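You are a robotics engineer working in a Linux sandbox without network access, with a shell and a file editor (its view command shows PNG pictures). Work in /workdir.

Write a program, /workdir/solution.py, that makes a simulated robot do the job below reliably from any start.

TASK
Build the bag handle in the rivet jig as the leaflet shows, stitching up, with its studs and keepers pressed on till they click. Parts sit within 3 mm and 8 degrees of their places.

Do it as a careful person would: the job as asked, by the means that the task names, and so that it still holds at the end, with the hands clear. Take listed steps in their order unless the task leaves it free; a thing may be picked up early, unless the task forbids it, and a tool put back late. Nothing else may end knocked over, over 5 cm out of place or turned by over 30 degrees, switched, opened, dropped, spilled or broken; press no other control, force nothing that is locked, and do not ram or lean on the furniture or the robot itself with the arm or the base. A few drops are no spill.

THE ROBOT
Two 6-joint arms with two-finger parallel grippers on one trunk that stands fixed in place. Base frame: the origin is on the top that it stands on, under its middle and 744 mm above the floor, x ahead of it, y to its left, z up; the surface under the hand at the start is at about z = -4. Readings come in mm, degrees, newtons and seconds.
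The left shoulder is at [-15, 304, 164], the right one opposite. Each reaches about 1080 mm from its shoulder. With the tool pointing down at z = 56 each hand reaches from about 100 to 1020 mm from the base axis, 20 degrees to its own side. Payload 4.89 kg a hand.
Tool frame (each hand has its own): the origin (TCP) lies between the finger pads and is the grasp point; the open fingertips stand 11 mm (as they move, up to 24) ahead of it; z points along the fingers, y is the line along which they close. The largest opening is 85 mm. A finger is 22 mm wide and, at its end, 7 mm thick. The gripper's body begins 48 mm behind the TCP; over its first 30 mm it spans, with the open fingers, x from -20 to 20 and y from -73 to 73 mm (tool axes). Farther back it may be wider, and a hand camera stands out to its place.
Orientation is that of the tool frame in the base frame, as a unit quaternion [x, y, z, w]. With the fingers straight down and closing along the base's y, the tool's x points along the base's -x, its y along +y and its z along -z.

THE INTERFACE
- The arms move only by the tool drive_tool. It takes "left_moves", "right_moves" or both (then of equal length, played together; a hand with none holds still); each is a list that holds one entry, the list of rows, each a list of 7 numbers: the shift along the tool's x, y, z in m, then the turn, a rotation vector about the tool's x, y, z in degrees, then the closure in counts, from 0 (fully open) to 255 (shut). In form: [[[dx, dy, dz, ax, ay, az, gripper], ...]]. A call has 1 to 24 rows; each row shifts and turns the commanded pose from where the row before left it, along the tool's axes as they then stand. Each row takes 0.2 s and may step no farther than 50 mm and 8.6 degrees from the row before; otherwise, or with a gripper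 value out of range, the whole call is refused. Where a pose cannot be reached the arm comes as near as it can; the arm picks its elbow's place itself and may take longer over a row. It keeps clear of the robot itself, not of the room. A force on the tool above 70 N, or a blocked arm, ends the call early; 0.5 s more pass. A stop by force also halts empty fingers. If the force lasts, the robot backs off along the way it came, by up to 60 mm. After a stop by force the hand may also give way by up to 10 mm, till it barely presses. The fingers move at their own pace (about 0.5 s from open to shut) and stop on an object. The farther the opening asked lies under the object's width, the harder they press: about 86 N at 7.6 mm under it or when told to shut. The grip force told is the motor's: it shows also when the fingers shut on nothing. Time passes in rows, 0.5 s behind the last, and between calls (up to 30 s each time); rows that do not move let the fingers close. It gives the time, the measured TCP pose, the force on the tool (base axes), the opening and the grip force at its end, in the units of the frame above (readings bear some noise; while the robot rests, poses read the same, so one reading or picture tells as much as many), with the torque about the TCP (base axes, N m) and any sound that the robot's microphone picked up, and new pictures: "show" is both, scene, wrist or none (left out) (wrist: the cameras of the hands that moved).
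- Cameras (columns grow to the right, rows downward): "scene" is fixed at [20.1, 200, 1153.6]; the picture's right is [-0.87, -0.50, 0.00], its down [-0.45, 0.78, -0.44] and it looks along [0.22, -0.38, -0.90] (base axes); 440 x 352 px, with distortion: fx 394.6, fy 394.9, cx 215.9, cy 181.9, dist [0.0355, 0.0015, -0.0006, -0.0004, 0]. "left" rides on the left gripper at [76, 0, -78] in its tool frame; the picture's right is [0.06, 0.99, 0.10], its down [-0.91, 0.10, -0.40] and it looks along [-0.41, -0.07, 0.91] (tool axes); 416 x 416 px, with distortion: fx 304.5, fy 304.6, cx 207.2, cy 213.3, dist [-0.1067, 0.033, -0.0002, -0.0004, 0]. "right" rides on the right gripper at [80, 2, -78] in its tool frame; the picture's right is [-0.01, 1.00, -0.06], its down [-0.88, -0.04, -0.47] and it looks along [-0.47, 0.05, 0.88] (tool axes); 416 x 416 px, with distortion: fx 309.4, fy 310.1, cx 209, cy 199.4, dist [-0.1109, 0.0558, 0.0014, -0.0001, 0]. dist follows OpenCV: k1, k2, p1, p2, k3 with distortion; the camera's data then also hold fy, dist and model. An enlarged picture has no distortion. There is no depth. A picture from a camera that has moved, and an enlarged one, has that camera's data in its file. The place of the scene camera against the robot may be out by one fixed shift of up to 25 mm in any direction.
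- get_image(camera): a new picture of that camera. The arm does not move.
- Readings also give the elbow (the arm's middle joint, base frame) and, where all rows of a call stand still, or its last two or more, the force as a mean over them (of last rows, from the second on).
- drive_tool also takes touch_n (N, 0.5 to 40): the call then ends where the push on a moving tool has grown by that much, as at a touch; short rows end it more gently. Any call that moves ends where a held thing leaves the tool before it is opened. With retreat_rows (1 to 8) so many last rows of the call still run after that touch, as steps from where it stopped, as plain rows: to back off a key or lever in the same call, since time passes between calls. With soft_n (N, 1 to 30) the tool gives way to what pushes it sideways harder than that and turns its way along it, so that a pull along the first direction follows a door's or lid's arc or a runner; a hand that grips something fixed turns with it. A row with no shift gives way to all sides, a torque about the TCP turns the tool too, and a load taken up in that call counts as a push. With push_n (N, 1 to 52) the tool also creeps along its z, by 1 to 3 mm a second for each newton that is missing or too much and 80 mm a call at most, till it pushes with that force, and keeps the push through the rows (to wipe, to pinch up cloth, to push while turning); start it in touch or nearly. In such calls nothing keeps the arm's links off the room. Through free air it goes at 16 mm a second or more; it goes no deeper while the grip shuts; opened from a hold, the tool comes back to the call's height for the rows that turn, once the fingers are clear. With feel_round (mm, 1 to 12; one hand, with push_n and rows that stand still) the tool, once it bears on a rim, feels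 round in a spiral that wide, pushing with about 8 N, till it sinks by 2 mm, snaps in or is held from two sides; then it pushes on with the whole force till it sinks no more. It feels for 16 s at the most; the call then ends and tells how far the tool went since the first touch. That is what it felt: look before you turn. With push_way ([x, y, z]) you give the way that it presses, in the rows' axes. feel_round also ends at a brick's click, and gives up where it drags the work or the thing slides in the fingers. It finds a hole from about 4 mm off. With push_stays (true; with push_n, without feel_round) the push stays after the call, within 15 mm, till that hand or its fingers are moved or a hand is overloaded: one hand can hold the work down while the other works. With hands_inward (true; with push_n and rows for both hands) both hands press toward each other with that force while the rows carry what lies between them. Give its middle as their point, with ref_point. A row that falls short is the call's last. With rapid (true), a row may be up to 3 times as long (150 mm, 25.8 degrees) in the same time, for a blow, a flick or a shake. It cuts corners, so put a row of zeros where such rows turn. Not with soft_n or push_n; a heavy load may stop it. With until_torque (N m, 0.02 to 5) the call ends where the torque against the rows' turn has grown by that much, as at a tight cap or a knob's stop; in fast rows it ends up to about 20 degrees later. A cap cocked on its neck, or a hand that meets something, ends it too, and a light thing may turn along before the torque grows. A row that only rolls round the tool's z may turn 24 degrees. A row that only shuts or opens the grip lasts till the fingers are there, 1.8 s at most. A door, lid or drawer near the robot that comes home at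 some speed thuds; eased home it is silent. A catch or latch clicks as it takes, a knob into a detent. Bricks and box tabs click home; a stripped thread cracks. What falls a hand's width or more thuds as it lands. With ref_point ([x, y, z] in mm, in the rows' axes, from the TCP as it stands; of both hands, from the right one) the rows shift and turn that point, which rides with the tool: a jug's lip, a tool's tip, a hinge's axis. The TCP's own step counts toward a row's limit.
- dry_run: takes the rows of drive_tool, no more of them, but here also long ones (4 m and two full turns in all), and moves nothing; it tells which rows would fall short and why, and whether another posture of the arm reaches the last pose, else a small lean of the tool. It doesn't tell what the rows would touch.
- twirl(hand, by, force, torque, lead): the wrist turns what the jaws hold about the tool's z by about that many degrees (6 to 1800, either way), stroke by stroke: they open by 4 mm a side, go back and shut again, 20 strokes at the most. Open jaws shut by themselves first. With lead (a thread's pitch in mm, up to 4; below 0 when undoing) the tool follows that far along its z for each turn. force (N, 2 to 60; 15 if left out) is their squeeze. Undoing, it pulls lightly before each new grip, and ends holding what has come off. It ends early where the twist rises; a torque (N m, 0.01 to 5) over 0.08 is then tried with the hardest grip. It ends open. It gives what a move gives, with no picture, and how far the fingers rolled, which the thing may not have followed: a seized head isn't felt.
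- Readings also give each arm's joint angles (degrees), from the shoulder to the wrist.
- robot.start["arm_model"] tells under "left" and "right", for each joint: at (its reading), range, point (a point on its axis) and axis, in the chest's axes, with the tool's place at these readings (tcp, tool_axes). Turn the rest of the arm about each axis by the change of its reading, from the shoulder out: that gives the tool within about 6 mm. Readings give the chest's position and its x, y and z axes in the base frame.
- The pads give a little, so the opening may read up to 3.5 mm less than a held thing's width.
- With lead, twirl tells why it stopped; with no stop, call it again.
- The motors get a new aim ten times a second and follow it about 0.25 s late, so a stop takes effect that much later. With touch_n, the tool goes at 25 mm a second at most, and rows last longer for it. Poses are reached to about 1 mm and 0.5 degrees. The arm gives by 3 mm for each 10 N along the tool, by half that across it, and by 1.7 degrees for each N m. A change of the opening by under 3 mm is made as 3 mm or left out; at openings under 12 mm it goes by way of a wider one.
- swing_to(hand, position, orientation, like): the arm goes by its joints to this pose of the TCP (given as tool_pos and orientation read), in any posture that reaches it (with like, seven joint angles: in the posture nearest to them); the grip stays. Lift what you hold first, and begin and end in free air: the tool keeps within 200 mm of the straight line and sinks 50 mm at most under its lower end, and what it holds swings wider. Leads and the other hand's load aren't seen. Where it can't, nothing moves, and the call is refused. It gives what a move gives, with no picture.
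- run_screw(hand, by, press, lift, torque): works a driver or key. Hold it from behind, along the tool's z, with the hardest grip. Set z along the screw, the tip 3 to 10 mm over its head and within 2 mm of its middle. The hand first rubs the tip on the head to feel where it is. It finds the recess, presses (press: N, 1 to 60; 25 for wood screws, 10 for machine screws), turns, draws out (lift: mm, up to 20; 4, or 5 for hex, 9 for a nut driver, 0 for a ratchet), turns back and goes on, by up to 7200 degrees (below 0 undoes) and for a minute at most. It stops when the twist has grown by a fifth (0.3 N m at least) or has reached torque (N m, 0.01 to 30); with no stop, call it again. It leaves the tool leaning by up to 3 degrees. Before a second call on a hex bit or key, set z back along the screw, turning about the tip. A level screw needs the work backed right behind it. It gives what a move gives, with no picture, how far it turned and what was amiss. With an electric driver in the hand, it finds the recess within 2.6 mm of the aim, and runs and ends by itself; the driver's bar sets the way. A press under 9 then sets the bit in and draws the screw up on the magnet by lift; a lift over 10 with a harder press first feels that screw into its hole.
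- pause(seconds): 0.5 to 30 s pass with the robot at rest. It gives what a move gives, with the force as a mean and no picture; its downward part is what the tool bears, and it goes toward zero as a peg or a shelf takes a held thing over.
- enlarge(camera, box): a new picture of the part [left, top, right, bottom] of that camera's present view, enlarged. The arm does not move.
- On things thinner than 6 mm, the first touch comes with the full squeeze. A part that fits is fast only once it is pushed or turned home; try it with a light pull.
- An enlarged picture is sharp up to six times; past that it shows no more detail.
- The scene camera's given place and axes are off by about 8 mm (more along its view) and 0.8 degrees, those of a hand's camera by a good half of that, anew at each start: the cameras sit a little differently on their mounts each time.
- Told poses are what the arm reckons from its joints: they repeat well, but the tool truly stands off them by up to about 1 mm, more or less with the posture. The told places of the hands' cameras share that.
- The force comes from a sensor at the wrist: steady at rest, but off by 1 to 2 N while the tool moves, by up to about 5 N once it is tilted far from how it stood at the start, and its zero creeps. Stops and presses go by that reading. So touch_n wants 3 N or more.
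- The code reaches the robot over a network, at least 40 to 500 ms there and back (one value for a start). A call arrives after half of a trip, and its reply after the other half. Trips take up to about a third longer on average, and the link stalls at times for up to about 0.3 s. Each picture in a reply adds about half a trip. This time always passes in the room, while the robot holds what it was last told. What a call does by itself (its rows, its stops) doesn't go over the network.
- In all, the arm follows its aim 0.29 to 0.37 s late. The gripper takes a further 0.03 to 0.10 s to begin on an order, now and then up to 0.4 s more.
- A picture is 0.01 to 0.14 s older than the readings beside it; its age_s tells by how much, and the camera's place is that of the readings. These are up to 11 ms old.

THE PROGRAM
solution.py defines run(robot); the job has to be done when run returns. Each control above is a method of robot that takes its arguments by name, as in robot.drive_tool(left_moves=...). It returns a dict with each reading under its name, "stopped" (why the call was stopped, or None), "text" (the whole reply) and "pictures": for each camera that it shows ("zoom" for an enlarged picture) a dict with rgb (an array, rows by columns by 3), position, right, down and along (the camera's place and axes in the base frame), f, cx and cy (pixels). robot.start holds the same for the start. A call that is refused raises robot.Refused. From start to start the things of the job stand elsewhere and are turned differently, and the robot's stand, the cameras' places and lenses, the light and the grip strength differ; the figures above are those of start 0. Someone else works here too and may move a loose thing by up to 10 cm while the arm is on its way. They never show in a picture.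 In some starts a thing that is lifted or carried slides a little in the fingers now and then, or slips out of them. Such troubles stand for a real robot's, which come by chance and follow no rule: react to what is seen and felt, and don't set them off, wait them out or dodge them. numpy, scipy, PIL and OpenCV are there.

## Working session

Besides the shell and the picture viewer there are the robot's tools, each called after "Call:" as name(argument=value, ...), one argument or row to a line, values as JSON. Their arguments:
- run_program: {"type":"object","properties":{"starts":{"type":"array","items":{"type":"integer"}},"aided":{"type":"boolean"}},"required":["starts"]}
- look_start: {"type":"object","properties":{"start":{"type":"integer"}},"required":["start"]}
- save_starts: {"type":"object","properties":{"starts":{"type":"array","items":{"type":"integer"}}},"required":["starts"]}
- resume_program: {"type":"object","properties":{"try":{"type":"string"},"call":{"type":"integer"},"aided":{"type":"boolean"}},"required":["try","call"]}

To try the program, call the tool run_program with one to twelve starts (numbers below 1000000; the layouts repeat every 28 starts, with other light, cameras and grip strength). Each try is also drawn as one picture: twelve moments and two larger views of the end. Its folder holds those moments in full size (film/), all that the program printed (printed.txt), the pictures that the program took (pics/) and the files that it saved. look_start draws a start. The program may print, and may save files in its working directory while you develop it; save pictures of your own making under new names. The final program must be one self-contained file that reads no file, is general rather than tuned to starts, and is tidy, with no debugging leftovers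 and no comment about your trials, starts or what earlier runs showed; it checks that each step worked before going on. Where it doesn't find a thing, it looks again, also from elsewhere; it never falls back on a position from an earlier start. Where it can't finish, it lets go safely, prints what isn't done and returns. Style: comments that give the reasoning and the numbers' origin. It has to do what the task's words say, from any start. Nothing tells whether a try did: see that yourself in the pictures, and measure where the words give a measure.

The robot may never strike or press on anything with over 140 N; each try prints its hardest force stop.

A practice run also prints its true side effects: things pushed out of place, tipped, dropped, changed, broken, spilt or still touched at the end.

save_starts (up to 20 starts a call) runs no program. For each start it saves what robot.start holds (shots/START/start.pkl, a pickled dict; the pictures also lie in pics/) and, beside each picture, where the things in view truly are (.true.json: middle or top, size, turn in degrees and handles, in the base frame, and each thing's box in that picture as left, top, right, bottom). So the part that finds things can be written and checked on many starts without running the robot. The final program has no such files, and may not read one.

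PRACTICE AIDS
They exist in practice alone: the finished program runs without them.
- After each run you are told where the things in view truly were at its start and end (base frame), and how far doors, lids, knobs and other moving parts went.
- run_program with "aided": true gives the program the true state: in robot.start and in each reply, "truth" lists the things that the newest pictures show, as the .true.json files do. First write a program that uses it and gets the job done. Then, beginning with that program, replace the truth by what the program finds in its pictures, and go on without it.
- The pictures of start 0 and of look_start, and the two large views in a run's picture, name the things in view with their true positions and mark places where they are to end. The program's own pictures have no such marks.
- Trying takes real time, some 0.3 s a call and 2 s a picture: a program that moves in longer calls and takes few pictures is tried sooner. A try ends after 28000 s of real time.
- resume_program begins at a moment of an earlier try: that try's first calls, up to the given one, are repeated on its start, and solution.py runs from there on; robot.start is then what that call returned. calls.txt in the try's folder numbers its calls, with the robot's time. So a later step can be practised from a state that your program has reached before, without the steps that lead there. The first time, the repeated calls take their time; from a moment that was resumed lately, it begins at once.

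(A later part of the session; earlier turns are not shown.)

```bash
cd /workdir && ls && wc -l src/* && cat dev/mk.sh && cat dev/main_y.py && cat dev/mis.sh
```

```text
__pycache__
dev
out
pics
runs
shots
solution.py
src
src_v1
src_v2
start0
    69 src/10_head.py
    29 src/15_debug.py
    85 src/20_kin.py
   118 src/30_pic.py
    86 src/40_leaflet.py
   148 src/42_jig.py
   123 src/44_parts.py
   103 src/46_spot.py
   147 src/48_fit.py
   301 src/50_hand.py
   163 src/60_cell.py
   216 src/70_find.py
   293 src/80_take.py
   186 src/90_build.py
  2067 total
#!/bin/bash
# mk.sh main.py : build solution.py from the parts plus a main
cd /workdir; cat src/*.py $1 > solution.py; python3 -m py_compile solution.py
def run(robot):
    global QUIET
    QUIET = True
    place, builder = Workplace(robot), None
    try:
        order = place.read_leaflet()
        rough = place.find_jig()
        for hand in place.hands:
            place.calibrate(hand, rough)
            rough = hand.jig
        builder = Builder(place, order)
        builder.build()
        print("built", round(place.left.reply["t"]))
    except (Failed, robot.Refused) as reason:
        print("FAILED", reason, builder and [s.name for s in builder.to_do()])
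    finally:
        try:
            for hand in place.hands:
                hand.park()
        finally:
            pickle.dump(LOG, open('log.pkl', 'wb')); pickle.dump(TRACE, open('trace.pkl', 'wb')); open('notes.txt', 'w').write('\n'.join(NOTES) + '\n')
#!/bin/bash
# mis.sh RUN before after [max lines]
grep -v "no way\|^  dry" /workdir/runs/$1/notes.txt | grep -B${2:-5} -A${3:-0} "MISHAP" | sed -E 's/ +/ /g; s/([0-9]\.[0-9])[0-9]( |\])/\1\2/g; s/\[ /[/g; s/ \]/]/g' | cut -c1-170 | head -${4:-70}
```

```bash
cd /workdir && cat src/10_head.py src/15_debug.py src/2*.py
```

```text
import collections
import functools
import itertools
import math

import cv2
import numpy as np
from scipy import linalg, ndimage, optimize
from scipy.spatial import ConvexHull
from scipy.spatial.distance import cdist
from scipy.spatial.transform import Rotation

UP = np.array([0.0, 0.0, 1.0])
Blob = collections.namedtuple("Blob", "middle length width yaw area whole")


class Failed(Exception):
    """A step that could not be done; the text says which."""


class Mishap(Exception):
    """Something went wrong with a part (given as last known), so its step has to begin again."""

    def __init__(self, part, what):
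        super().__init__(f"the {part.kind.title} {what}")
        self.part = part


def turn(axis, degrees):
    return cv2.Rodrigues(np.eye(3)["xyz".index(axis)] * math.radians(degrees))[0]


def aim(yaw, tilt=0.0, roll=0.0):
    """Tool orientation: camera facing `yaw`, fingers down, then swung forward and sideways."""
    return turn("z", yaw) @ turn("x", roll) @ turn("y", -tilt) @ np.diag([-1.0, 1.0, -1.0])


def heading(degrees):
    return np.array([math.cos(math.radians(degrees)), math.sin(math.radians(degrees)), 0.0])


def bearing(vector):
    return math.degrees(math.atan2(vector[1], vector[0]))


def wrap(degrees, period=360.0):
    return (degrees + period / 2) % period - period / 2


def at_height(point, z):
    return np.array([point[0], point[1], z], float)


def apart(a, b):
    """Distance seen from above."""
    return float(np.hypot(a[0] - b[0], a[1] - b[1]))


def angle_between(a, b):
    return np.degrees(Rotation.from_matrix(a.T @ b).magnitude())


def descend(cost, start, steps):
    """Downhill simplex from `start`, its first strides being `steps`."""
    simplex = np.vstack([start, start + np.diag(steps)])
    return optimize.minimize(cost, start, method="Nelder-Mead", options=dict(
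        initial_simplex=simplex, xatol=0.01 * min(np.abs(steps)), fatol=np.inf, maxfev=500))


import pickle, time
np.set_printoptions(precision=2, suppress=True, linewidth=200)
LOG = []
RINGS = []
TRUTH = [None]
QUIET = False
NOTES = []
def note(*a):
    line = ' '.join(str(round(float(x), 2) if isinstance(x, (float, np.floating)) else x) for x in a)
    NOTES.append(line)
    if not QUIET: print(line)


def keep(tag, picture, **more):
    right, down, along = picture.told_axes.T
    data = dict(rgb=picture.rgb, position=picture.told_place, right=right, down=down, along=along, f=picture.focal[0], fy=picture.focal[1], cx=picture.middle[0] + .5, cy=picture.middle[1] + .5, dist=picture.dist)
    hand = picture.hand
    LOG.append(dict(tag=tag, hand=hand.name, data=data, p=picture.tool_p, R=picture.tool_R, opening=picture.opening, error=hand.camera_error.copy(), jig=None if hand.jig is None else hand.jig.numbers, other=(hand.other.p, hand.other.R), t=hand.reply["t"], truth=TRUTH[-1], **more))
    return picture


TRACE = []
def odd(hand, rows, options):
    TRACE.append(dict(t=hand.reply["t"], hand=hand.name, rows=rows, options=options, p=hand.p, R=hand.R, force=hand.force, opening=hand.opening, stopped=hand.reply["stopped"], held=hand.held and hand.held.name, grip=hand.reply[hand.name + "_grip_force"]))
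    lines = [l for l in hand.reply["text"].split("\n") if not l.startswith(("t:", "left_", "right_", "chest ", "left joints", "right joints", "head pan", "stops so far", "hardest press"))]
    lines = [l.replace("the force on the tool changed by as much as was asked", "touch").split("; the commanded")[0] for l in lines]
    if lines: note("   >>", round(hand.reply["t"], 1), " | ".join(lines)[:260])


# ---------------------------------------------------------------------------------------------
# Kinematics and clearance
# ---------------------------------------------------------------------------------------------
# Link lengths as robot.start["arm_model"] gives them. The right arm mirrors the left one in y.
ARM_FOOT = np.array([60.0, 420.0, 0.0])
SHOULDER_Z, UPPER_ARM, FOREARM = 164.0, 425.0, 392.0
SHOULDER_SIDE, FOREARM_SIDE, WRIST_SIDE = 138.0, 7.0, 134.0
WRIST_LINK, TOOL_LENGTH = 100.0, 242.0


@functools.lru_cache
def shares(counts):
    return linalg.block_diag(*(np.linspace((1, 0), (0, 1), count) for count in counts))


def rods(*specs):
    """Rods (one end, other end, radius, count) as rows of balls, each (x, y, z, radius)."""
    ends = np.array([(*end, spec[2]) for spec in specs for end in spec[:2]], float)
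    return shares(tuple(spec[3] for spec in specs)) @ ends


def gap(balls, others):
    return (cdist(balls[:, :3], others[:, :3]) - balls[:, 3:] - others[:, 3]).min()


def flat_gap(balls, others):
    """The gap as seen from above."""
    return gap(balls * (1, 1, 0, 1), others * (1, 1, 0, 1))


# The camera mast between the arms: foot, bracket and pole, measured in hand-camera pictures.
MAST = rods(((0, 0, 20), (0, 0, 50), 45, 2), ((40, 0, 100), (-80, 0, 100), 25, 5),
            ((-10, 0, 100), (-150, 0, 850), 22, 25))


class Posture:
    """An arm's elbow-up posture: swing, reach and height of its wrist, and the wrist's angles.

    Paths are straight lines in these six numbers, so they never wind a joint past its end.
    """

    def __init__(self, sign, numbers):
        self.numbers = np.asarray(numbers, float)
        swing, reach, height, pitch, bend, roll = map(float, numbers)
        out, side = heading(swing), heading(swing - 90)
        wrist = ARM_FOOT + reach * out + WRIST_SIDE * side + height * UP
        axes = aim(swing, pitch) @ turn("x", 90 - bend)
        link = -axes[:, 0]
        mirror = np.array([1.0, sign, 1.0, 1.0])
        self.R = axes @ turn("z", -roll) * np.outer(mirror[:3], mirror[:3])
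        self.p = wrist * mirror[:3] + TOOL_LENGTH * self.R[:, 2]

        hub, knuckle = ARM_FOOT + SHOULDER_Z * UP, wrist - WRIST_LINK * link
        ahead, above = (knuckle - hub) @ out, knuckle[2] - SHOULDER_Z
        span = math.hypot(ahead, above)
        # 8 mm short of the stretched arm, and some degrees inside the joints' ranges.
        self.valid = (150 < span < UPPER_ARM + FOREARM - 8 and ahead > 20 and reach > 80
                      and abs(swing) < 165 and abs(roll) < 167 and 25 < bend < 155)
        lean = math.atan2(ahead, above) - math.acos(
            min((UPPER_ARM ** 2 + span ** 2 - FOREARM ** 2) / (2 * UPPER_ARM * span), 1.0))
        elbow = hub + UPPER_ARM * (out * math.sin(lean) + UP * math.cos(lean))
        cuff = knuckle - (WRIST_SIDE - FOREARM_SIDE) * side
        self.inner = mirror * rods(
            (ARM_FOOT, ARM_FOOT + 20 * UP, 75, 2), (hub - 100 * UP, hub + 20 * UP, 60, 5),
            (hub + 38 * side, hub + 158 * side, 60, 5),
            (hub + SHOULDER_SIDE * side, elbow + SHOULDER_SIDE * side, 50, 14))
        self.middle = mirror * rods((elbow + 27 * side, elbow + 147 * side, 55, 4),
                                    (elbow + FOREARM_SIDE * side, cuff, 38, 12))
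        self.outer = mirror * rods((cuff - 20 * side, knuckle, 40, 5),
                                   (knuckle - 10 * link, wrist + 10 * link, 40, 4))

    @classmethod
    def of(cls, sign, p, R):
        mirror = np.array([1.0, sign, 1.0])
        wrist = (p - TOOL_LENGTH * R[:, 2]) * mirror - ARM_FOOT
        x, z = R[:, 0] * mirror, R[:, 2] * mirror
        reach = np.sqrt(max(wrist[:2] @ wrist[:2] - WRIST_SIDE ** 2, 0))
        swing = bearing(wrist) + bearing((reach, WRIST_SIDE))
        out, side = heading(swing), heading(swing - 90)
        pitch = np.arctan2(z @ out, -z[2])
        link = out * np.cos(pitch) + UP * np.sin(pitch)
        roll = np.arctan2(x @ np.cross(z, link), -x @ link)
        return cls(sign, [swing, reach, wrist[2], *np.degrees([pitch, np.arccos(z @ side), roll])])
```

```bash
cd /workdir && cat src/30_pic.py src/40_leaflet.py src/42_jig.py src/44_parts.py
```

```text
# ---------------------------------------------------------------------------------------------
# Pictures
# ---------------------------------------------------------------------------------------------
def fingertip(opening):
    """How far the fingertips stand ahead of the TCP: they swing on 57 mm links, 11 to 24 mm."""
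    return 23.9 - 57.0 + np.sqrt(57.0 ** 2 - (opening / 2 - 6.3) ** 2)


def corners(*ranges):
    return np.array(list(itertools.product(*ranges)), float)


class Picture:
    """A hand camera's picture. Its pose follows the hand's present camera calibration."""

    def __init__(self, hand, data):
        self.hand, self.rgb = hand, data["rgb"]
        self.told_place = np.array(data["position"], float)
        self.told_axes = np.c_[data["right"], data["down"], data["along"]]
        self.focal = np.array([data["f"], data.get("fy", data["f"])])
        self.middle = np.array([data["cx"], data["cy"]]) - 0.5  # told from the picture's corner
        self.dist = np.array(data.get("dist", np.zeros(5)), float)
        self.tool_p, self.tool_R, self.opening = hand.p, hand.R, hand.opening

    def pose(self, error=None):
        """The camera's place and axes, given its mounting error (shift in mm, turn in degrees)."""
        error = self.hand.camera_error if error is None else error
        return (self.told_place + self.told_axes @ error[:3],
                self.told_axes @ cv2.Rodrigues(np.radians(error[3:]))[0])

    def project(self, points, error=None):
        place, axes = self.pose(error)
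        seen = (np.asarray(points) - place) @ axes
        flat = seen[..., :2] / np.maximum(seen[..., 2:], 1.0)
        x, y = flat[..., 0], flat[..., 1]
        k1, k2, p1, p2, _ = self.dist
        r2 = np.minimum(x * x + y * y, 2.0)  # the lens model only holds inside the picture
        radial = 1 + k1 * r2 + k2 * r2 * r2
        bent = np.stack([x * radial + 2 * p1 * x * y + p2 * (r2 + 2 * x * x),
                         y * radial + 2 * p2 * x * y + p1 * (r2 + 2 * y * y)], -1)
        return bent * self.focal + self.middle

    def rays(self, pixels):
        bent = (np.reshape(pixels, (-1, 1, 2)) - self.middle) / self.focal
        flat = cv2.undistortPoints(bent, np.eye(3), self.dist)[:, 0]
        return np.c_[flat, np.ones(len(flat))] @ self.pose()[1].T

    def on_level(self, pixels, z):
        """Where the pixels' rays meet the level z."""
        place, rays = self.pose()[0], self.rays(pixels)
        return place + rays * (z - place[2]) / np.minimum(rays[:, 2:], -0.05)

    def sample(self, image, pixels):
        """The image at any array of pixels. (OpenCV takes them only in rows of limited length.)"""
        shape, depth = np.shape(pixels)[:-1], image.shape[2:]
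        rows = np.resize(np.float32(pixels), (math.prod(shape) // 256 + 1, 256, 2))
        values = cv2.remap(image, rows, None, cv2.INTER_LINEAR, borderMode=cv2.BORDER_REPLICATE)
        return values.reshape(-1, *depth)[:math.prod(shape)].reshape(*shape, *depth)

    def shows(self, points, rim=3):
        pixels = self.project(points)
        return ((pixels > rim) & (pixels < np.array(self.rgb.shape[1::-1]) - 1 - rim)).all(-1)

    def cover(self, bodies):
        """Mask of the pixels that convex bodies, each given by its corners, take up."""
        mask = np.zeros(self.rgb.shape[:2], np.uint8)
        for body in bodies:
            outline = cv2.convexHull(np.int32(np.round(self.project(body).clip(-9e3, 9e3) * 16)))
            cv2.fillConvexPoly(mask, outline, 1, shift=4)
        return mask > 0

    def fingers(self, spare=3.0):
        """Mask of the hand's own fingers and body, `spare` mm larger all round."""
        inner, tip = self.opening / 2 - spare, fingertip(self.opening)
        bodies = [corners((-30, 24 + spare), (-75, 75), (-60, spare - 48))]
        for side in (-1, 1):
            pad = corners((-11 - spare, 11 + spare), (inner, inner + 8 + 2 * spare), [tip + spare])
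            root = corners((-11 - spare, 11 + spare), (inner, inner + 17 + 2 * spare), [tip - 38])
            links = np.vstack([corners((-20, 20 + spare), (inner + 2, inner + 34), [tip - 38]),
                               corners((-20, 20 + spare), (6, 76), [-58])])
            bodies += [np.vstack([pad, root]) * (1, side, 1), links * (1, side, 1)]
        return self.cover([body @ self.tool_R.T + self.tool_p for body in bodies])


def colours(rgb, blur=0.8):
    """Log brightness, warmth (red over blue) and redness (red over green) of each pixel.

    Shade, grain and colour casts only add constants here, so the wood looks plain in the ratios.
    """
    red, green, blue = np.moveaxis(np.log(cv2.GaussianBlur(np.float32(rgb), (0, 0), blur) + 4), 2, 0)
    return np.dstack([(red + green + blue) / 3, red - blue, red - green])


class TopView:
    """A picture laid out on a level, rows along the bearing `yaw` and columns to its left."""

    def __init__(self, picture, middle, half, grain, yaw=0.0):
        self.picture, self.grain = picture, grain
        self.axes = np.array([heading(yaw), heading(yaw + 90)])
        reach = np.round(np.broadcast_to(half, 2) / grain).astype(int)
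        self.origin = np.asarray(middle, float) - reach * grain @ self.axes
        self.points = self.place(np.moveaxis(np.indices(2 * reach + 1), 0, 2))
        self.pixels = picture.project(self.points)
        # Blur first where a cell spans several pixels, or the grain of the picture would stay.
        spacing = np.linalg.norm(self.pixels[tuple(reach)] - self.pixels[tuple(reach + 1)]) / 1.4
        self.colours = self.lay(colours(picture.rgb, float(np.clip(spacing / 2, 0.6, 3))))
        self.seen = picture.shows(self.points) & (self.lay(np.float32(picture.fingers())) == 0)

    def place(self, cell):
        return self.origin + np.asarray(cell) * self.grain @ self.axes

    def distance(self, point):
        return np.hypot(self.points[..., 0] - point[0], self.points[..., 1] - point[1])

    def lay(self, image):
        return self.picture.sample(image, self.pixels)


# ---------------------------------------------------------------------------------------------
# The leaflet
# ---------------------------------------------------------------------------------------------
# Places on the sheet are in sheet widths, to the right of and up from the middle of its lower
# edge. Its nine drawings of the jig, each 0.25 long: middle, fall to the right, darkness.
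DRAWINGS = [((-0.319, 0.544), 0.076, 1.0), ((0, 0.521), 0.08, 0.5), ((0.319, 0.511), 0.076, 0.5),
            ((-0.319, 0.295), 0.074, 0.5), ((0, 0.298), 0.076, 0.5), ((0.319, 0.305), 0.076, 0.5),
            ((-0.319, 0.096), 0.076, 0.5), ((0, 0.118), 0.076, 1.0), ((0.319, 0.108), 0.0, 1.0)]
# The long strip that hovers over the jig in step 3 and in step 5, from end to end.
STRIP_IN_STEP = {3: ((0.235, 0.585), (0.405, 0.533)), 5: ((-0.085, 0.373), (0.085, 0.322))}
SHEET_HEIGHT, STAND_DEPTH = 0.73, 0.46
SHEET_LEAN = 60.0  # degrees from the table


def on_sheet(sheet, table, places):
    """Base-frame points of places on a sheet (x, y of its foot, bearing of its back, width)."""
    x, y, yaw, width = (np.asarray(sheet, float)[..., i, None] for i in range(4))
    right, up = np.transpose(places)
    back = up * np.cos(np.radians(SHEET_LEAN))
    cos, sin = np.cos(np.radians(yaw)), np.sin(np.radians(yaw))
    return np.stack([x + width * (back * cos + right * sin), y + width * (back * sin - right * cos),
                     table + width * up * np.sin(np.radians(SHEET_LEAN))], -1)


def darkness(picture, reach):
    """0 on the brightest surface within `reach` pixels, 1 where the picture is black."""
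    grey = cv2.GaussianBlur(picture.rgb.astype(np.float32).mean(2), (0, 0), 0.8)
    return 1 - grey / (ndimage.grey_closing(grey, size=reach) + 1)


def match_sheet(picture, table, guesses):
    """The sheet, near the best of the guesses, whose drawings fit the picture, and how well."""
    places, expected = [], []
    for middle, fall, dark in DRAWINGS:
        left, right = np.add(middle, (-0.125, fall / 2)), np.add(middle, (0.125, -fall / 2))
        for point in np.linspace(left, right, 4):
            places += [point, point - (0.01, 0.04)]
            expected += [dark, 0]
        places += [left - (0.035, 0), right + (0.035, 0)]
        expected += [0, 0]
    expected = np.array(expected)
    span = np.ptp(picture.project(on_sheet(np.mean(guesses, 0), table, places))[:, 0])
    ink = cv2.GaussianBlur(darkness(picture, int(span / 9)), (0, 0), span / 90)
    hidden = np.float32(picture.fingers())

    def correlation(sheets):
        points = on_sheet(np.atleast_2d(sheets), table, places)
        pixels = picture.project(points)
        seen = picture.shows(points) & (picture.sample(hidden, pixels) == 0)
        count = seen.sum(1, keepdims=True) + 1e-6
        a, b = ((v - (v * seen).sum(1, keepdims=True) / count) * seen
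                for v in (picture.sample(ink, pixels), expected))
        return ((a * b).sum(1) / np.sqrt((a * a).sum(1) * (b * b).sum(1) + 0.5)
                * np.minimum(1, count[:, 0] / (0.6 * len(places))))

    starts = guesses[np.argsort(-correlation(guesses))[:4]]
    fits = [descend(lambda s: -correlation(s)[0], start, (6, 6, 2, 10)) for start in starts]
    best = min(fits, key=lambda fit: fit.fun)
    return best.x, -best.fun


def read_order(picture, sheet, table):
    """The long strips from the bottom up, or None if steps 3 and 5 do not tell them apart."""
    span = np.ptp(picture.project(on_sheet(sheet, table, [(-0.5, 0.3), (0.5, 0.3)]))[:, 0])
    ink, hidden = darkness(picture, int(span / 9)), np.float32(picture.fingers())
    shade = {}
    for step, ends in STRIP_IN_STEP.items():
        # The drawn strip is thin: try lines a little above and below and keep the darkest.
        lines = np.array([on_sheet(sheet, table, np.linspace(*ends, 15) + (0, rise))
                          for rise in np.linspace(-0.012, 0.012, 13)])
        pixels = picture.project(lines)
        if not picture.shows(lines).all() or picture.sample(hidden, pixels).any():
            return None
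        shade[step] = np.median(picture.sample(ink, pixels), axis=1).max()
    note("shade", shade)
    if abs(shade[3] - shade[5]) < 0.15:  # printed black reads about 0.75, beige about 0.35
        return None
    return ("black", "beige") if shade[3] > shade[5] else ("beige", "black")


def leaflet_corners(sheet, table):
    """The corners of the wedge that the sheet and its stand fill."""
    face = on_sheet(sheet, table, list(itertools.product((-0.5, 0.5), (0, SHEET_HEIGHT))))
    return np.vstack([face, face[::2] + heading(sheet[2]) * sheet[3] * STAND_DEPTH])


# ---------------------------------------------------------------------------------------------
# The jig, and calibrating a hand camera on it
# ---------------------------------------------------------------------------------------------
# Sizes of the kit, measured in calibrated close-ups. The whole kit comes a few percent larger or
# smaller; that one factor ("scale") is read off the spacing of the pockets.
PLATE = (396.0, 81.0)
PLATE_TOP, BAR_TOP = 6.0, 21.0  # above the table
POCKETS = np.array([-120.0, -55.0, 0.0, 55.0, 120.0])  # along the bar, from right to left
POCKET_RADIUS, POCKET_DEPTH = 7.0, 2.0
RIM_DEPTH = 0.8  # the rim that a pocket shows lies this far under the top that the fingers feel
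GUIDES = corners((-132, -32, 32, 132), (-16, 16))  # pins, 8 by 6 mm, that flank the strips
SCREWS = corners((-186, 186), (-29, 29))


class Jig:
    """The jig as one hand sees it: middle pocket (on top of the bar), bearing of the bar, scale."""

    def __init__(self, numbers):
        self.numbers = np.array(numbers, float)
        self.middle, self.yaw, self.scale = self.numbers[:3], numbers[3], numbers[4]
        self.table = self.middle[2] - BAR_TOP * self.scale

    def at(self, points):
        """Base-frame places of points given along, across and above the bar."""
        return self.middle + self.scale * np.asarray(points) @ turn("z", self.yaw).T

    def pockets(self):
        return self.at(corners(POCKETS, [0], [-RIM_DEPTH]))

    def covers(self, points, spare=0.0):
        offset = (points - self.middle) @ turn("z", self.yaw)[:, :2] / self.scale
        return (np.abs(offset) < np.array(PLATE) / 2 + spare).all(-1)

    def slabs(self):
        """The corners of the plate and of the bar."""
        x, y = np.array(PLATE) / 2
        return [self.at(corners((-x, x), (-y, y), (-BAR_TOP, PLATE_TOP - BAR_TOP))),
                self.at(corners((-170, 170), (-12.5, 12.5), (PLATE_TOP - BAR_TOP, 0)))]

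    def fittings(self):
        """The corners of the guides and of the screws."""
        boxes = [corners((x - 4, x + 4), (y - 3, y + 3), (-15, 11)) for x, y in GUIDES]
        boxes += [corners((x - 5, x + 5), (y - 5, y + 5), [-14]) for x, y in SCREWS]
        return [self.at(box) for box in boxes]

    def guides(self):
        return rods(*((*self.at([(x, y, -11), (x, y, 8)]), 4, 4) for x, y in GUIDES))

    def balls(self):
        """Balls along the rim of the plate, the edges of the bar and the guides."""
        x, y = np.array(PLATE) / 2 - 3
        rim = self.at([(x, y, -18), (x, -y, -18), (-x, -y, -18), (-x, y, -18), (x, y, -18)])
        bar = [self.at([(-163, side, -7), (163, side, -7)]) for side in (-5, 5)]
        return np.vstack([rods(*((a, b, 3, 70) for a, b in zip(rim, rim[1:])),
                               *((a, b, 7, 50) for a, b in bar)), self.guides()])


def rectangles(view, mask, least_area):
    """For each blob of the mask: middle, length, width, bearing, area, and if it is seen whole."""
    labels, _ = ndimage.label(mask)
    unseen = ndimage.binary_dilation(~view.seen, iterations=2, border_value=1)
    found = []
    for number, window in enumerate(ndimage.find_objects(labels), 1):
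        cells = np.argwhere(labels[window] == number) + [w.start for w in window]
        if len(cells) * view.grain ** 2 >= least_area:
            middle, sides, angle = cv2.minAreaRect(np.int32(cells))
            yaw = bearing(view.axes[0]) + angle + (90 if sides[1] > sides[0] else 0)
            found.append(Blob(view.place(middle), (max(sides) + 1) * view.grain,
                              (min(sides) + 1) * view.grain, yaw, len(cells) * view.grain ** 2,
                              not unseen[tuple(cells.T)].any()))
    return found


def find_plate(view):
    """The blob of the jig's blue plate, whole or in part, or None."""
    warmth = view.colours[..., 1]
    blue, wood = np.percentile(warmth[view.seen], (1, 60))
    # Grey things (bar, floor, walls) lie about half way from wood to blue.
    mask = (warmth < wood - max(0.68 * (wood - blue), 0.4)) & view.seen
    mask = ndimage.binary_closing(mask, iterations=3) | mask
    blobs = [blob for blob in rectangles(view, mask, 4000) if 0.8 < blob.width / PLATE[1] < 1.25]
    return max(blobs, key=lambda blob: blob.area, default=None)


def find_ring(picture, middle, radius, reach, signed=True):
    """The middle of a round rim within `reach` of where it is expected, or None.

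    A pocket is shaded inside all round (`signed`); a hole may show anything that lies under it.
    """
    grain = radius / 30
    view = TopView(picture, middle, reach + 1.4 * radius, grain)
    layers = cv2.GaussianBlur(view.colours, (0, 0), 1.2)[..., :1 if signed else 3]
    angles = np.linspace(0, 2 * np.pi, 48, endpoint=False)
    spokes = np.c_[np.cos(angles), np.sin(angles)]

    def steps(centres, radii):
        """Outward change of colour along each spoke, between the given radii."""
        cells = (centres[:, None, None] + spokes[:, None] * radii[:, None])[..., ::-1]
        change = np.diff(picture.sample(layers, cells), axis=2)
        seen = picture.sample(np.float32(view.seen), cells).min(2) > 0.99
        return (change[..., 0] if signed else np.linalg.norm(change, axis=3)) * seen[..., None]

    offsets = np.arange(-reach, reach, 2.5 * grain) / grain
    centres = np.array(list(itertools.product(offsets, offsets))) + len(layers) // 2
    coarse = steps(centres, np.array([25.0, 28.5, 32.0, 35.5])).max(2)
    centre, size = centres[np.sqrt(coarse.clip(0, 0.3)).mean(1).argmax()], 30.0
    for band in (6, 3):
        radii = size + np.arange(-band, band + 0.1, 0.25)
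        edge = ndimage.gaussian_filter1d(steps(centre[None], radii)[0], 2, axis=1)
        found = radii[edge.argmax(1)] + 0.125
        usable = edge.max(1) > 0
        if usable.sum() < 30:
            return None
        fit = optimize.least_squares(lambda c: (spokes @ c[:2] + c[2] - found)[usable],
                                     (0, 0, size), loss="cauchy", f_scale=0.5)
        centre, size = centre + fit.x[:2], fit.x[2]
    if (np.abs(fit.fun) < 1.2).sum() < 30 or not 25 < size < 35:
        return None
    RINGS.append(size * grain)
    return view.place(centre)


def find_pockets(picture, jig, reach):
    """Sightings (picture, pocket, pixel) of the pockets that the picture shows."""
    rims = [(index, find_ring(picture, middle, POCKET_RADIUS * jig.scale, reach))
            for index, middle in enumerate(jig.pockets()) if picture.shows(middle, 10)]
    return [(picture, index, picture.project(rim)) for index, rim in rims if rim is not None]


def adjust(sightings, rough):
    """The camera's mounting error and the jig that explain the sightings, and their misses (mm)."""
    # What is known beforehand: the mount to 5 mm and 0.5 degrees, the jig to about 10 mm.
    prior = np.r_[np.zeros(6), rough.numbers]
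    doubt = np.array([5, 5, 5, 0.5, 0.5, 0.5, 15, 15, 6, 3, 0.04])

    def misses(x):
        pockets = Jig(x[6:]).pockets()
        return np.array([(picture.project(pockets[index], x[:6]) - pixel) / picture.focal
                         * np.linalg.norm(pockets[index] - picture.told_place)
                         for picture, index, pixel in sightings])

    def weighed(x):
        return np.r_[misses(x).ravel() / 0.2, (x - prior) / doubt]  # a sighting is good to 0.2 mm

    x = optimize.least_squares(weighed, prior, x_scale=doubt, loss="soft_l1").x
    return x[:6], Jig(x[6:]), np.linalg.norm(misses(x), axis=1)


# ---------------------------------------------------------------------------------------------
# The parts
# ---------------------------------------------------------------------------------------------
def lathe(*profile):
    """Corners of a round body, from (radius, height) pairs."""
    return np.array([radius * heading(angle) + z * UP
                     for radius, z in profile for angle in range(0, 360, 10)])


def leather(title, start, end, holes, grips):
    """A piece of the 25 mm wide leather, whose ends are rounded."""
    slab = np.vstack([lathe((5, 0), (5, LEATHER))[::3] + centre
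                      for centre in corners((start + 5, end - 5), (-7.5, 7.5), [0])])
    rims = [(lathe((HOLE_RADIUS, LEATHER)) + (x, 0, 0), 1) for x in holes]
    grips = [Grip(25, ALONG, (x, 0, 3), -2, abs(x) / 3) for x in grips]
    return Kind(title, [slab], rims, {0: grips}, len(holes))


def metal(width, yaws, height, z=0, bother=0, shown=0, final=True):
    """A grip, and the same with either edge of the pads, for where there is little room."""
    return [Grip(width, yaws, (0, 0, height), z, bother + 20 * (aside != shown), aside, 0, final)
            for aside in (shown, 7, -7)]


def toppled(width, height, yaws, other_width, other_yaws):
    """Grips that right a fallen part, and others that merely move it to where there is room."""
    righting = [Grip(width, yaws, (0, 0, height), 0, less, 0, RIGHTING[0] + less, False)
                for less in (0, 10, 20)]
    return (righting + metal(width, ALONG, height, bother=70, final=False)
            + metal(other_width, other_yaws, height, bother=95, final=False))


# A part's frame has its origin under its middle (a tab's: under its hole) and x along the handle.
# A grip meets `width` round `point` with the hand turned by one of `yaws` and leaning by `tilt`.
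# The fingertips end `z` over the ground, and the point lies `shown` mm toward the camera in the
# pads. `bother` ranks the grips; only in a `final` one can the part be fitted.
Grip = collections.namedtuple("Grip", "width yaws point z bother shown tilt final",
                              defaults=(0, 0, True))
# A kind's convex pieces, the rims that show from above (1) or below (-1), and its grips for each
# way in which it can lie: a turn about its y axis in degrees, 0 being upright.
Kind = collections.namedtuple("Kind", "title bodies rims lies holes round", defaults=(0, False))
LEATHER, HOLE_RADIUS, STITCHING = 3.5, 3.7, 9.5
RING = corners((30, 66), (-19, 19), (-3, 8))  # the box round a tab's ring and its loop
ALONG, ACROSS, ANY_YAW = (0, 180), (90, 270), range(0, 360, 20)
RIGHTING = (-60, 40)  # the hand can lean this far before its plug or its camera nears the table
STRIP_GRIPS = (0, 75, -75, 100, -100)  # clear of the rest's rails and of the jig's guides
DOME = [(7.5 * x, 6.2 + 6.3 * y) for x, y, _ in map(heading, range(0, 90, 12))]
KINDS = {
    # A fallen post rests on its flange and its tip; only the flange stands high enough to grip.
    "post": Kind("rivet post",
                 [lathe((6.4, 0), (6.5, 2.2)), lathe((2.9, 2.2), (2.9, 16.9), (1.5, 19))],
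                 [(lathe((1.5, 19))[::2], 1)],
                 {0: metal(5.8, ANY_YAW, 10, z=4, shown=4),
                  104: toppled(13, 1, [0], 13, (35, 145, 215, 325))}, round=True),
    # A fallen stud comes to rest anywhere on its dome.
    "stud": Kind("dome stud", [lathe((7.5, 0), *DOME)],
                 [(lathe((4.1, 0)), -1), (lathe((7.5, 0)), -1)],
                 {0: metal(15, ANY_YAW, 5, z=0.3), 180: toppled(15, 3.5, ANY_YAW, 15, ANY_YAW),
                  **dict.fromkeys(range(90, 180, 15), toppled(15, 3.5, [0], 14, ANY_YAW))},
                 round=True),
    # Held across, a keeper cannot be pushed home: the fingers would meet the handle first.
    "keeper": Kind("keeper", [np.vstack([corners((-5.6, 5.6), (-15.6, 15.6), (9, 11.2)),
                                         corners((-5, 5), (-15, 15), [11.8])]),
                              corners((-5.6, 5.6), (-15.6, -13), (0, 9)),
                              corners((-5.6, 5.6), (13, 15.6), (0, 9))], [],
                   {0: metal(31.2, ALONG, 8, z=3) + metal(11.2, ACROSS, 10, 6.5, 45, final=False),
                    90: toppled(31.2, 6, [0], 11.8, ACROSS),
                    180: toppled(31.2, 6, ALONG, 11.2, ACROSS)}),
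    "tab": leather("ring tab", -22, 36, [0], [-8]),  # the fingers have to pass the outer guides
    "core": leather("core strip", -90, 90, POCKETS[1:4], STRIP_GRIPS[:3]),
    "beige": leather("beige strip", -145, 145, POCKETS, STRIP_GRIPS),
    "black": leather("stitched strip", -145, 145, POCKETS, STRIP_GRIPS),
}


class Part:
    """A part at a pose, with the trust (0 to 1) that it is really there."""

    def __init__(self, name, p, R, scale, trust=1.0):
        self.name, self.p, self.R, self.scale, self.trust = name, p, R, scale, trust
        self.kind, self.yaw = KINDS[name], bearing(R[:, 1]) - 90
        self.slant = math.degrees(math.acos(np.clip(R[2, 2], -1, 1)))
        self.lie = min(self.kind.lies, key=lambda lie: abs(lie - self.slant))

    def at(self, points):
        return self.p + self.scale * np.asarray(points) @ self.R.T

    def moved(self, p, R=np.eye(3)):
        """The same part in the frame in which its present frame has the pose (p, R)."""
        return Part(self.name, p + R @ self.p, R @ self.R, self.scale, self.trust)

    def seen_from(self, p, R):
        return self.moved(-p @ R, R.T)

    def bounds(self):
        points = np.vstack(self.kind.bodies)
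        return points.min(0), points.max(0)

    def middle(self):
        return self.at(np.mean(self.bounds(), 0))

    def foot(self):
        return self.at(np.vstack(self.kind.bodies))[:, 2].min()

    def turned(self, R):
        """The part with another orientation, its middle staying where it is."""
        turned = Part(self.name, self.p, R, self.scale, self.trust)
        return turned.moved(self.middle() - turned.middle())

    def box(self, spare=0.0):
        low, high = self.bounds()
        return self.at(corners(*zip(low - (spare, spare, 0), high + (spare, spare, 0))))

    def balls(self):
        """Balls that fill it, in rows along its length."""
        low, high = self.bounds()
        radius = max(min(high - low) / 2, 5)
        spans = [np.linspace(-half, half, math.ceil(half / 7.5) + 1)
                 for half in ((high - low) / 2 - radius).clip(0)]
        centres = self.at((low + high) / 2 + corners(*spans))
        return np.c_[centres, np.full(len(centres), radius * self.scale)]
```

```bash
cd /workdir && cat src/46_spot.py src/48_fit.py
```

```text
# ---------------------------------------------------------------------------------------------
# Spotting parts from afar
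# ---------------------------------------------------------------------------------------------
def surroundings(view, window):
    """The median colour of the square of `window` mm round each cell."""
    size = int(window / view.grain) | 1
    offset = np.array([4.0, 0.0, 0.0])
    packed = np.uint8(((view.colours - offset) * 64 + 128.5).clip(0, 255))
    nearest = ndimage.distance_transform_edt(~view.seen, return_indices=True)[1]
    return (cv2.medianBlur(packed[tuple(nearest)], size) - 128.0) / 64 + offset


def wood_colour(view):
    """The table's colour: it is the warmest of the large surfaces."""
    cells = view.colours[view.seen]
    return np.median(cells[np.abs(cells[:, 1] - np.percentile(cells[:, 1], 70)) < 0.08], 0)


def spot_metal(view, scale):
    """Posts, studs and keepers in a top view, each as (name, middle, bearing, trust)."""
    tints, camera = view.colours - wood_colour(view), view.picture.pose()[0]
    bright, warm, _ = np.moveaxis(view.colours - surroundings(view, 48), 2, 0)
    # Brass is warmer than wood and steel colder; either may glint. Knots are merely dark.
    contrast = np.hypot(warm / np.where(warm > 0, 0.2, 0.12), bright.clip(0) / 0.4)
    # Where a part merges with a plate's corner, its brass or its glint still tells.
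    brass = (tints[..., 1] > 0.2) & (tints[..., 1] > tints[..., 2] + 0.1)
    glint = ndimage.binary_dilation(ndimage.white_tophat(tints[..., 0], 7) > 0.35, iterations=3)
    found = []
    for mask, weight in ((contrast > 1, 1.0), (brass, 0.9), (glint & ~brass, 0.5)):
        mask = ndimage.binary_fill_holes(ndimage.binary_closing(mask & view.seen))
        for blob in rectangles(view, mask, 40):
            length, width = blob.length / scale, blob.width / scale
            if length > 48 or not 6 < width < 26:
                continue
            distance = view.distance(blob.middle)
            inside = mask & (distance < blob.length / 2)
            rim = view.seen & (np.abs(distance - blob.length / 2 - 7) < 3)
            if not inside.any() or not rim.any():
                continue
            lean = apart(camera, blob.middle) / camera[2]  # seen aslant, a part looks longer
            # A true part is of its size and colour, stands out well and lies on plain ground.
            plainly = (weight * min(1, contrast[inside].max() / 2.2) * (1 if blob.whole else 0.6)
                       * np.exp(-min(tints[rim, 1].std() / 0.2, 0.8) ** 2))
            cold = tints[inside, 1].mean() < -0.03
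            solid = length > 26 and blob.area / scale ** 2 > 270 + 180 * lean
            for name, size, looks in (
                    ("stud", (14 + 4 * lean, 14), 1 if cold else 0.3),
                    ("post", (14 + 10 * lean, 14), 0.3 if cold or solid else 1),
                    ("keeper", (34 + 6 * lean, 14 + 6 * lean), 1 - 0.4 * cold if solid else 0.4)):
                sized = np.exp(-((length - size[0]) / 11) ** 2 - ((width - size[1]) / 8) ** 2)
                found.append((name, blob.middle, blob.yaw + 90, plainly * sized * looks))
    return found


def find_bars(view, shade, length, width, count):
    """The best places of a bar that stands out in `shade`, each as (middle, bearing, trust)."""
    if (shade[view.seen] > 0.6).sum() * view.grain ** 2 < 0.3 * length * width:
        return []
    size = int(np.hypot(*shade.shape))
    shade = np.float32(np.where(view.seen, shade.clip(0, 2), np.nan))
    inner, flank = (int(round(share * width / view.grain)) for share in (0.28, 0.72))
    cells, beyond = int(length / view.grain) | 1, int(20 / view.grain)
    # A ridge all along the bar, and none just beyond its ends.
    kernel = np.r_[np.full(beyond, -0.25 / beyond), np.full(cells, 1 / cells),
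                   np.full(beyond, -0.25 / beyond)]
    yaws, scores = np.arange(0, 180, 900 / length), []
    for yaw in yaws:
        warp = cv2.getRotationMatrix2D((shade.shape[1] / 2, shade.shape[0] / 2), -yaw, 1)
        warp[:, 2] += (size - np.array(shade.shape[::-1])) / 2
        turned = cv2.warpAffine(shade, warp, (size, size), borderValue=np.nan)
        ridge = (np.minimum(np.roll(turned, inner, 1), np.roll(turned, -inner, 1))
                 - np.maximum(np.roll(turned, flank, 1), np.roll(turned, -flank, 1)))
        score = ndimage.correlate1d(np.nan_to_num(ridge.clip(0, 1), nan=0.1), kernel, axis=0)
        scores.append(cv2.warpAffine(score, warp, shade.shape[::-1], flags=cv2.WARP_INVERSE_MAP))
    best, found = np.max(scores, 0), []
    for _ in range(count):
        cell = np.unravel_index(best.argmax(), best.shape)
        found.append((view.place(cell), yaws[np.argmax([s[cell] for s in scores])], best[cell]))
        best = best * (view.distance(view.place(cell)) > 35)
    return found


def spot_leather(view, scale):
    """Strips and tabs in a top view, each as (name, middle, bearing, trust)."""
    bright = (view.colours - surroundings(view, 200))[..., 0]
    _, warm, red = np.moveaxis(view.colours - wood_colour(view), 2, 0)
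    # Each shade is about 1 or more on its leather, and 0 on wood.
    looks = {"beige": ((bright + 2 * (warm + 0.18).clip(None, 0)) / 0.2, 290, 1),
             "black": (-(warm + 0.4 * bright) / 0.25, 290, 1),
             "core": (red / 0.3, 180, 1), "tab": (red / 0.16, 56, 2)}
    found = []
    for name, (shade, length, count) in looks.items():
        for middle, yaw, trust in find_bars(view, shade, length * scale, 25 * scale, count):
            if name == "tab":  # its brass ring, yellower than all else, marks the outer end
                ends = [view.distance(middle + way * scale * heading(yaw)) < 22 for way in (44, -44)]
                yellow = [(warm - red > 0.12)[view.seen & end].sum() for end in ends]
                trust *= np.clip(np.ptp(yellow) * view.grain ** 2 / 150, 0.3, 1)
                yaw += 180 * np.argmax(yellow)
                middle = middle - 7 * scale * heading(yaw)
            found.append((name, middle, yaw, trust))
    return found


# ---------------------------------------------------------------------------------------------
# Fitting a part's outline to a close-up
# ---------------------------------------------------------------------------------------------
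SHOWS_RIMS = 0.2  # a face that is turned to the camera less than this (cosine) shows no rims


class Edges:
    """The colour edges of a picture, for fitting a part that lies about where `part` does."""

    def __init__(self, picture, part):
        self.picture = picture
        self.per_mm = picture.focal[0] / np.linalg.norm(part.middle() - picture.pose()[0])
        self.blur = max(0.16 * self.per_mm, 0.8)
        self.bright, self.warmth, _ = cv2.split(colours(picture.rgb, self.blur))
        rgb = cv2.GaussianBlur(np.float32(picture.rgb), (0, 0), self.blur)
        if part.name == "black":  # wipe out the stitching, which outshines the edge beside it
            brush = cv2.getStructuringElement(cv2.MORPH_ELLIPSE, (int(4 * self.per_mm) | 1,) * 2)
            rgb = cv2.morphologyEx(rgb, cv2.MORPH_OPEN, brush)
        # Relative changes of brightness, warmth and redness. Dividing by a broad mean, rather
        # than taking logarithms, leaves a blurred edge where it is.
        level = cv2.GaussianBlur(rgb, (0, 0), 6 * self.blur) + 10
        mix = np.float32([[1 / 3, 1.2, 1.2], [1 / 3, 0, -1.2], [1 / 3, -1.2, 0]])
        gx, gy = (cv2.Sobel(rgb, -1, *way) / level @ mix for way in ((1, 0), (0, 1)))
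        self.tensor = np.dstack([(gx * gx).sum(2), 2 * (gx * gy).sum(2), (gy * gy).sum(2)])
        self.tensor /= np.median(self.tensor[..., ::2]) + 1e-7  # in units of the picture's grain
        self.hidden = np.float32(picture.fingers(0.6))

    def across(self, pixels, normals, tensor=None):
        """Edge strength across the outline: `pixels` holds a row for each of its points."""
        tensor = self.picture.sample(self.tensor if tensor is None else tensor, pixels)
        x, y = normals.T
        return np.sqrt(np.einsum("ijk,ki->ij", tensor, [x * x, x * y, y * y]).clip(0))

    def inside(self, part):
        return self.picture.cover([part.at(body) for body in part.kind.bodies])

    def brassy(self, part):
        """Whether the part is of a much warmer colour than the grey or blue around it."""
        inside = self.inside(part)
        around = self.picture.cover([part.box(3)]) & ~inside
        return inside.any() and (np.percentile(self.warmth[inside], 70)
                                 > np.percentile(self.warmth[around], 30) + 0.4)

    def glinting(self, part):
        """Whether a lamp is mirrored in the part: nothing matt comes as near to white."""
        return (self.bright[self.inside(part)] > math.log(175)).any()

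    def stitched(self, part):
        """Whether bright lines run along the strip where its stitching should be."""
        lines = [part.at(corners(range(-130, 130), (-y, y), [LEATHER]))
                 for y in STITCHING + np.array([-3, -1, 0, 1])]
        pixels = self.picture.project(np.array(lines))
        seen = self.picture.shows(lines[2]) & (self.picture.sample(self.hidden, pixels[2]) == 0)
        plain, *tried = self.picture.sample(self.bright, pixels[:, seen]).sum(1)
        return max(tried) - plain > 0.15 * seen.sum()  # stitching gives about 0.7

    def facing(self, part):
        """1 if the part's top faces the camera, -1 if its underside does."""
        toward = self.picture.pose()[0] - part.p
        return toward @ part.R[:, 2] / np.linalg.norm(toward)

    def outline(self, part):
        """Points (part's frame) on its visible outline and rims, and their normals (picture)."""
        picture, loops, hulls = self.picture, [], []
        for body in part.kind.bodies:
            pixels = np.float32(picture.project(part.at(body)))
            order = cv2.convexHull(pixels, returnPoints=False)[:, 0]
            loops.append(evenly(body[order], int(12 * np.sqrt(np.ptp(body, axis=0).sum()))))
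            hulls.append(pixels[order])
        loops += [rim for rim, side in part.kind.rims if side * self.facing(part) > SHOWS_RIMS]
        points, normals = [], []
        for index, loop in enumerate(loops):
            pixels = picture.project(part.at(loop))
            along = np.roll(pixels, 1, 0) - np.roll(pixels, -1, 0)
            free = picture.shows(part.at(loop)) & (picture.sample(self.hidden, pixels) == 0)
            for hull in (hulls[:index] + hulls[index + 1:]) if index < len(hulls) else ():
                free &= [cv2.pointPolygonTest(hull, tuple(pixel), True) < -0.1 for pixel in pixels]
            points.append(loop[free])
            normals.append((along[:, ::-1] * (1, -1) / np.hypot(*along.T)[:, None])[free])
        return np.vstack(points), np.vstack(normals)

    def search(self, seeds, ways, reach):
        """The seeds, each shifted along two ways to where it meets most edges; the best first."""
        step = max(np.sqrt(np.prod(reach)) / 14, 0.3)
        shifts = corners(*(np.arange(-r, r + step / 2, step) for r in reach)) @ ways
        tensor = cv2.GaussianBlur(self.tensor, (0, 0), 0.4 * step * self.per_mm)
        found = []
        for seed in seeds:
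            points, normals = self.outline(seed)
            if len(points) < 20:
                found.append((0, seed))
                continue
            skip = len(points) // 90 + 1
            pixels = self.picture.project(seed.at(points[::skip])[:, None] + shifts)
            strength = self.across(pixels, normals[::skip], tensor)
            scores = (strength / (strength + 8)).mean(0)
            found.append((scores.max(), seed.moved(shifts[scores.argmax()])))
        return [part for _, part in sorted(found, key=lambda pair: -pair[0])]

    def snap_to(self, part, band):
        """Outline points, their normals and the edges' pixels within `band` mm; the share found."""
        points, normals = self.outline(part)
        if len(points) < 20:
            return points[:0], normals[:0], normals[:0], 0.0
        offsets = np.linspace(-1, 1, 41) * max(band * self.per_mm, 1.5)
        pixels = self.picture.project(part.at(points))[:, None] + normals[:, None] * offsets[:, None]
        strength = self.across(pixels, normals)
        peak = strength.argmax(1)
        found = (peak % 40 > 0) & (strength.max(1) > 3.5)
        return points[found], normals[found], pixels[found, peak[found]], found.mean()

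    def refine(self, part, axes, doubt, prior=None):
        """The pose near `part` that fits the edges; its trust is the share of them found.

        `doubt` says how far (mm, degrees) it may lie from `prior`, along and about the axes.
        """
        def posed(x):
            spin = cv2.Rodrigues(axes @ np.radians(x[3:]))[0]
            return Part(part.name, prior.p + axes @ x[:3], spin @ prior.R, part.scale)

        def misses(x):
            return ((self.picture.project(posed(x).at(points)) - edges) * normals).sum(1) / self.blur

        prior = prior or part
        x = np.r_[(part.p - prior.p) @ axes,
                  Rotation.from_matrix(part.R @ prior.R.T).as_rotvec(degrees=True) @ axes]
        for band in (2.5, 1.6) * (part.kind.holes > 1) + (1.0, 0.6, 0.4):
            points, normals, edges, _ = self.snap_to(posed(x), band)
            for _ in range(4):  # Gauss-Newton, in which stray edges count little
                miss = misses(x)
                slopes = np.transpose([(misses(x + step) - miss) / 0.01 for step in 0.01 * np.eye(6)])
                weighed = slopes.T * 0.5 / (1 + (2 * miss / max(band, 1) ** 2) ** 2)
                pull = np.diag(1 / np.square(doubt))
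                x = x - np.linalg.solve(weighed @ slopes + pull, weighed @ miss + pull @ x)
        fitted = posed(x)
        fitted.trust = self.snap_to(fitted, 0.3)[3]
        return fitted


def evenly(loop, count):
    """So many points at even steps round a closed line."""
    loop = np.vstack([loop, loop[:1]])
    run = np.r_[0, np.linalg.norm(np.diff(loop, axis=0), axis=1).cumsum()]
    steps = np.linspace(0, run[-1], count, endpoint=False)
    return np.transpose([np.interp(steps, run, column) for column in loop.T])
```

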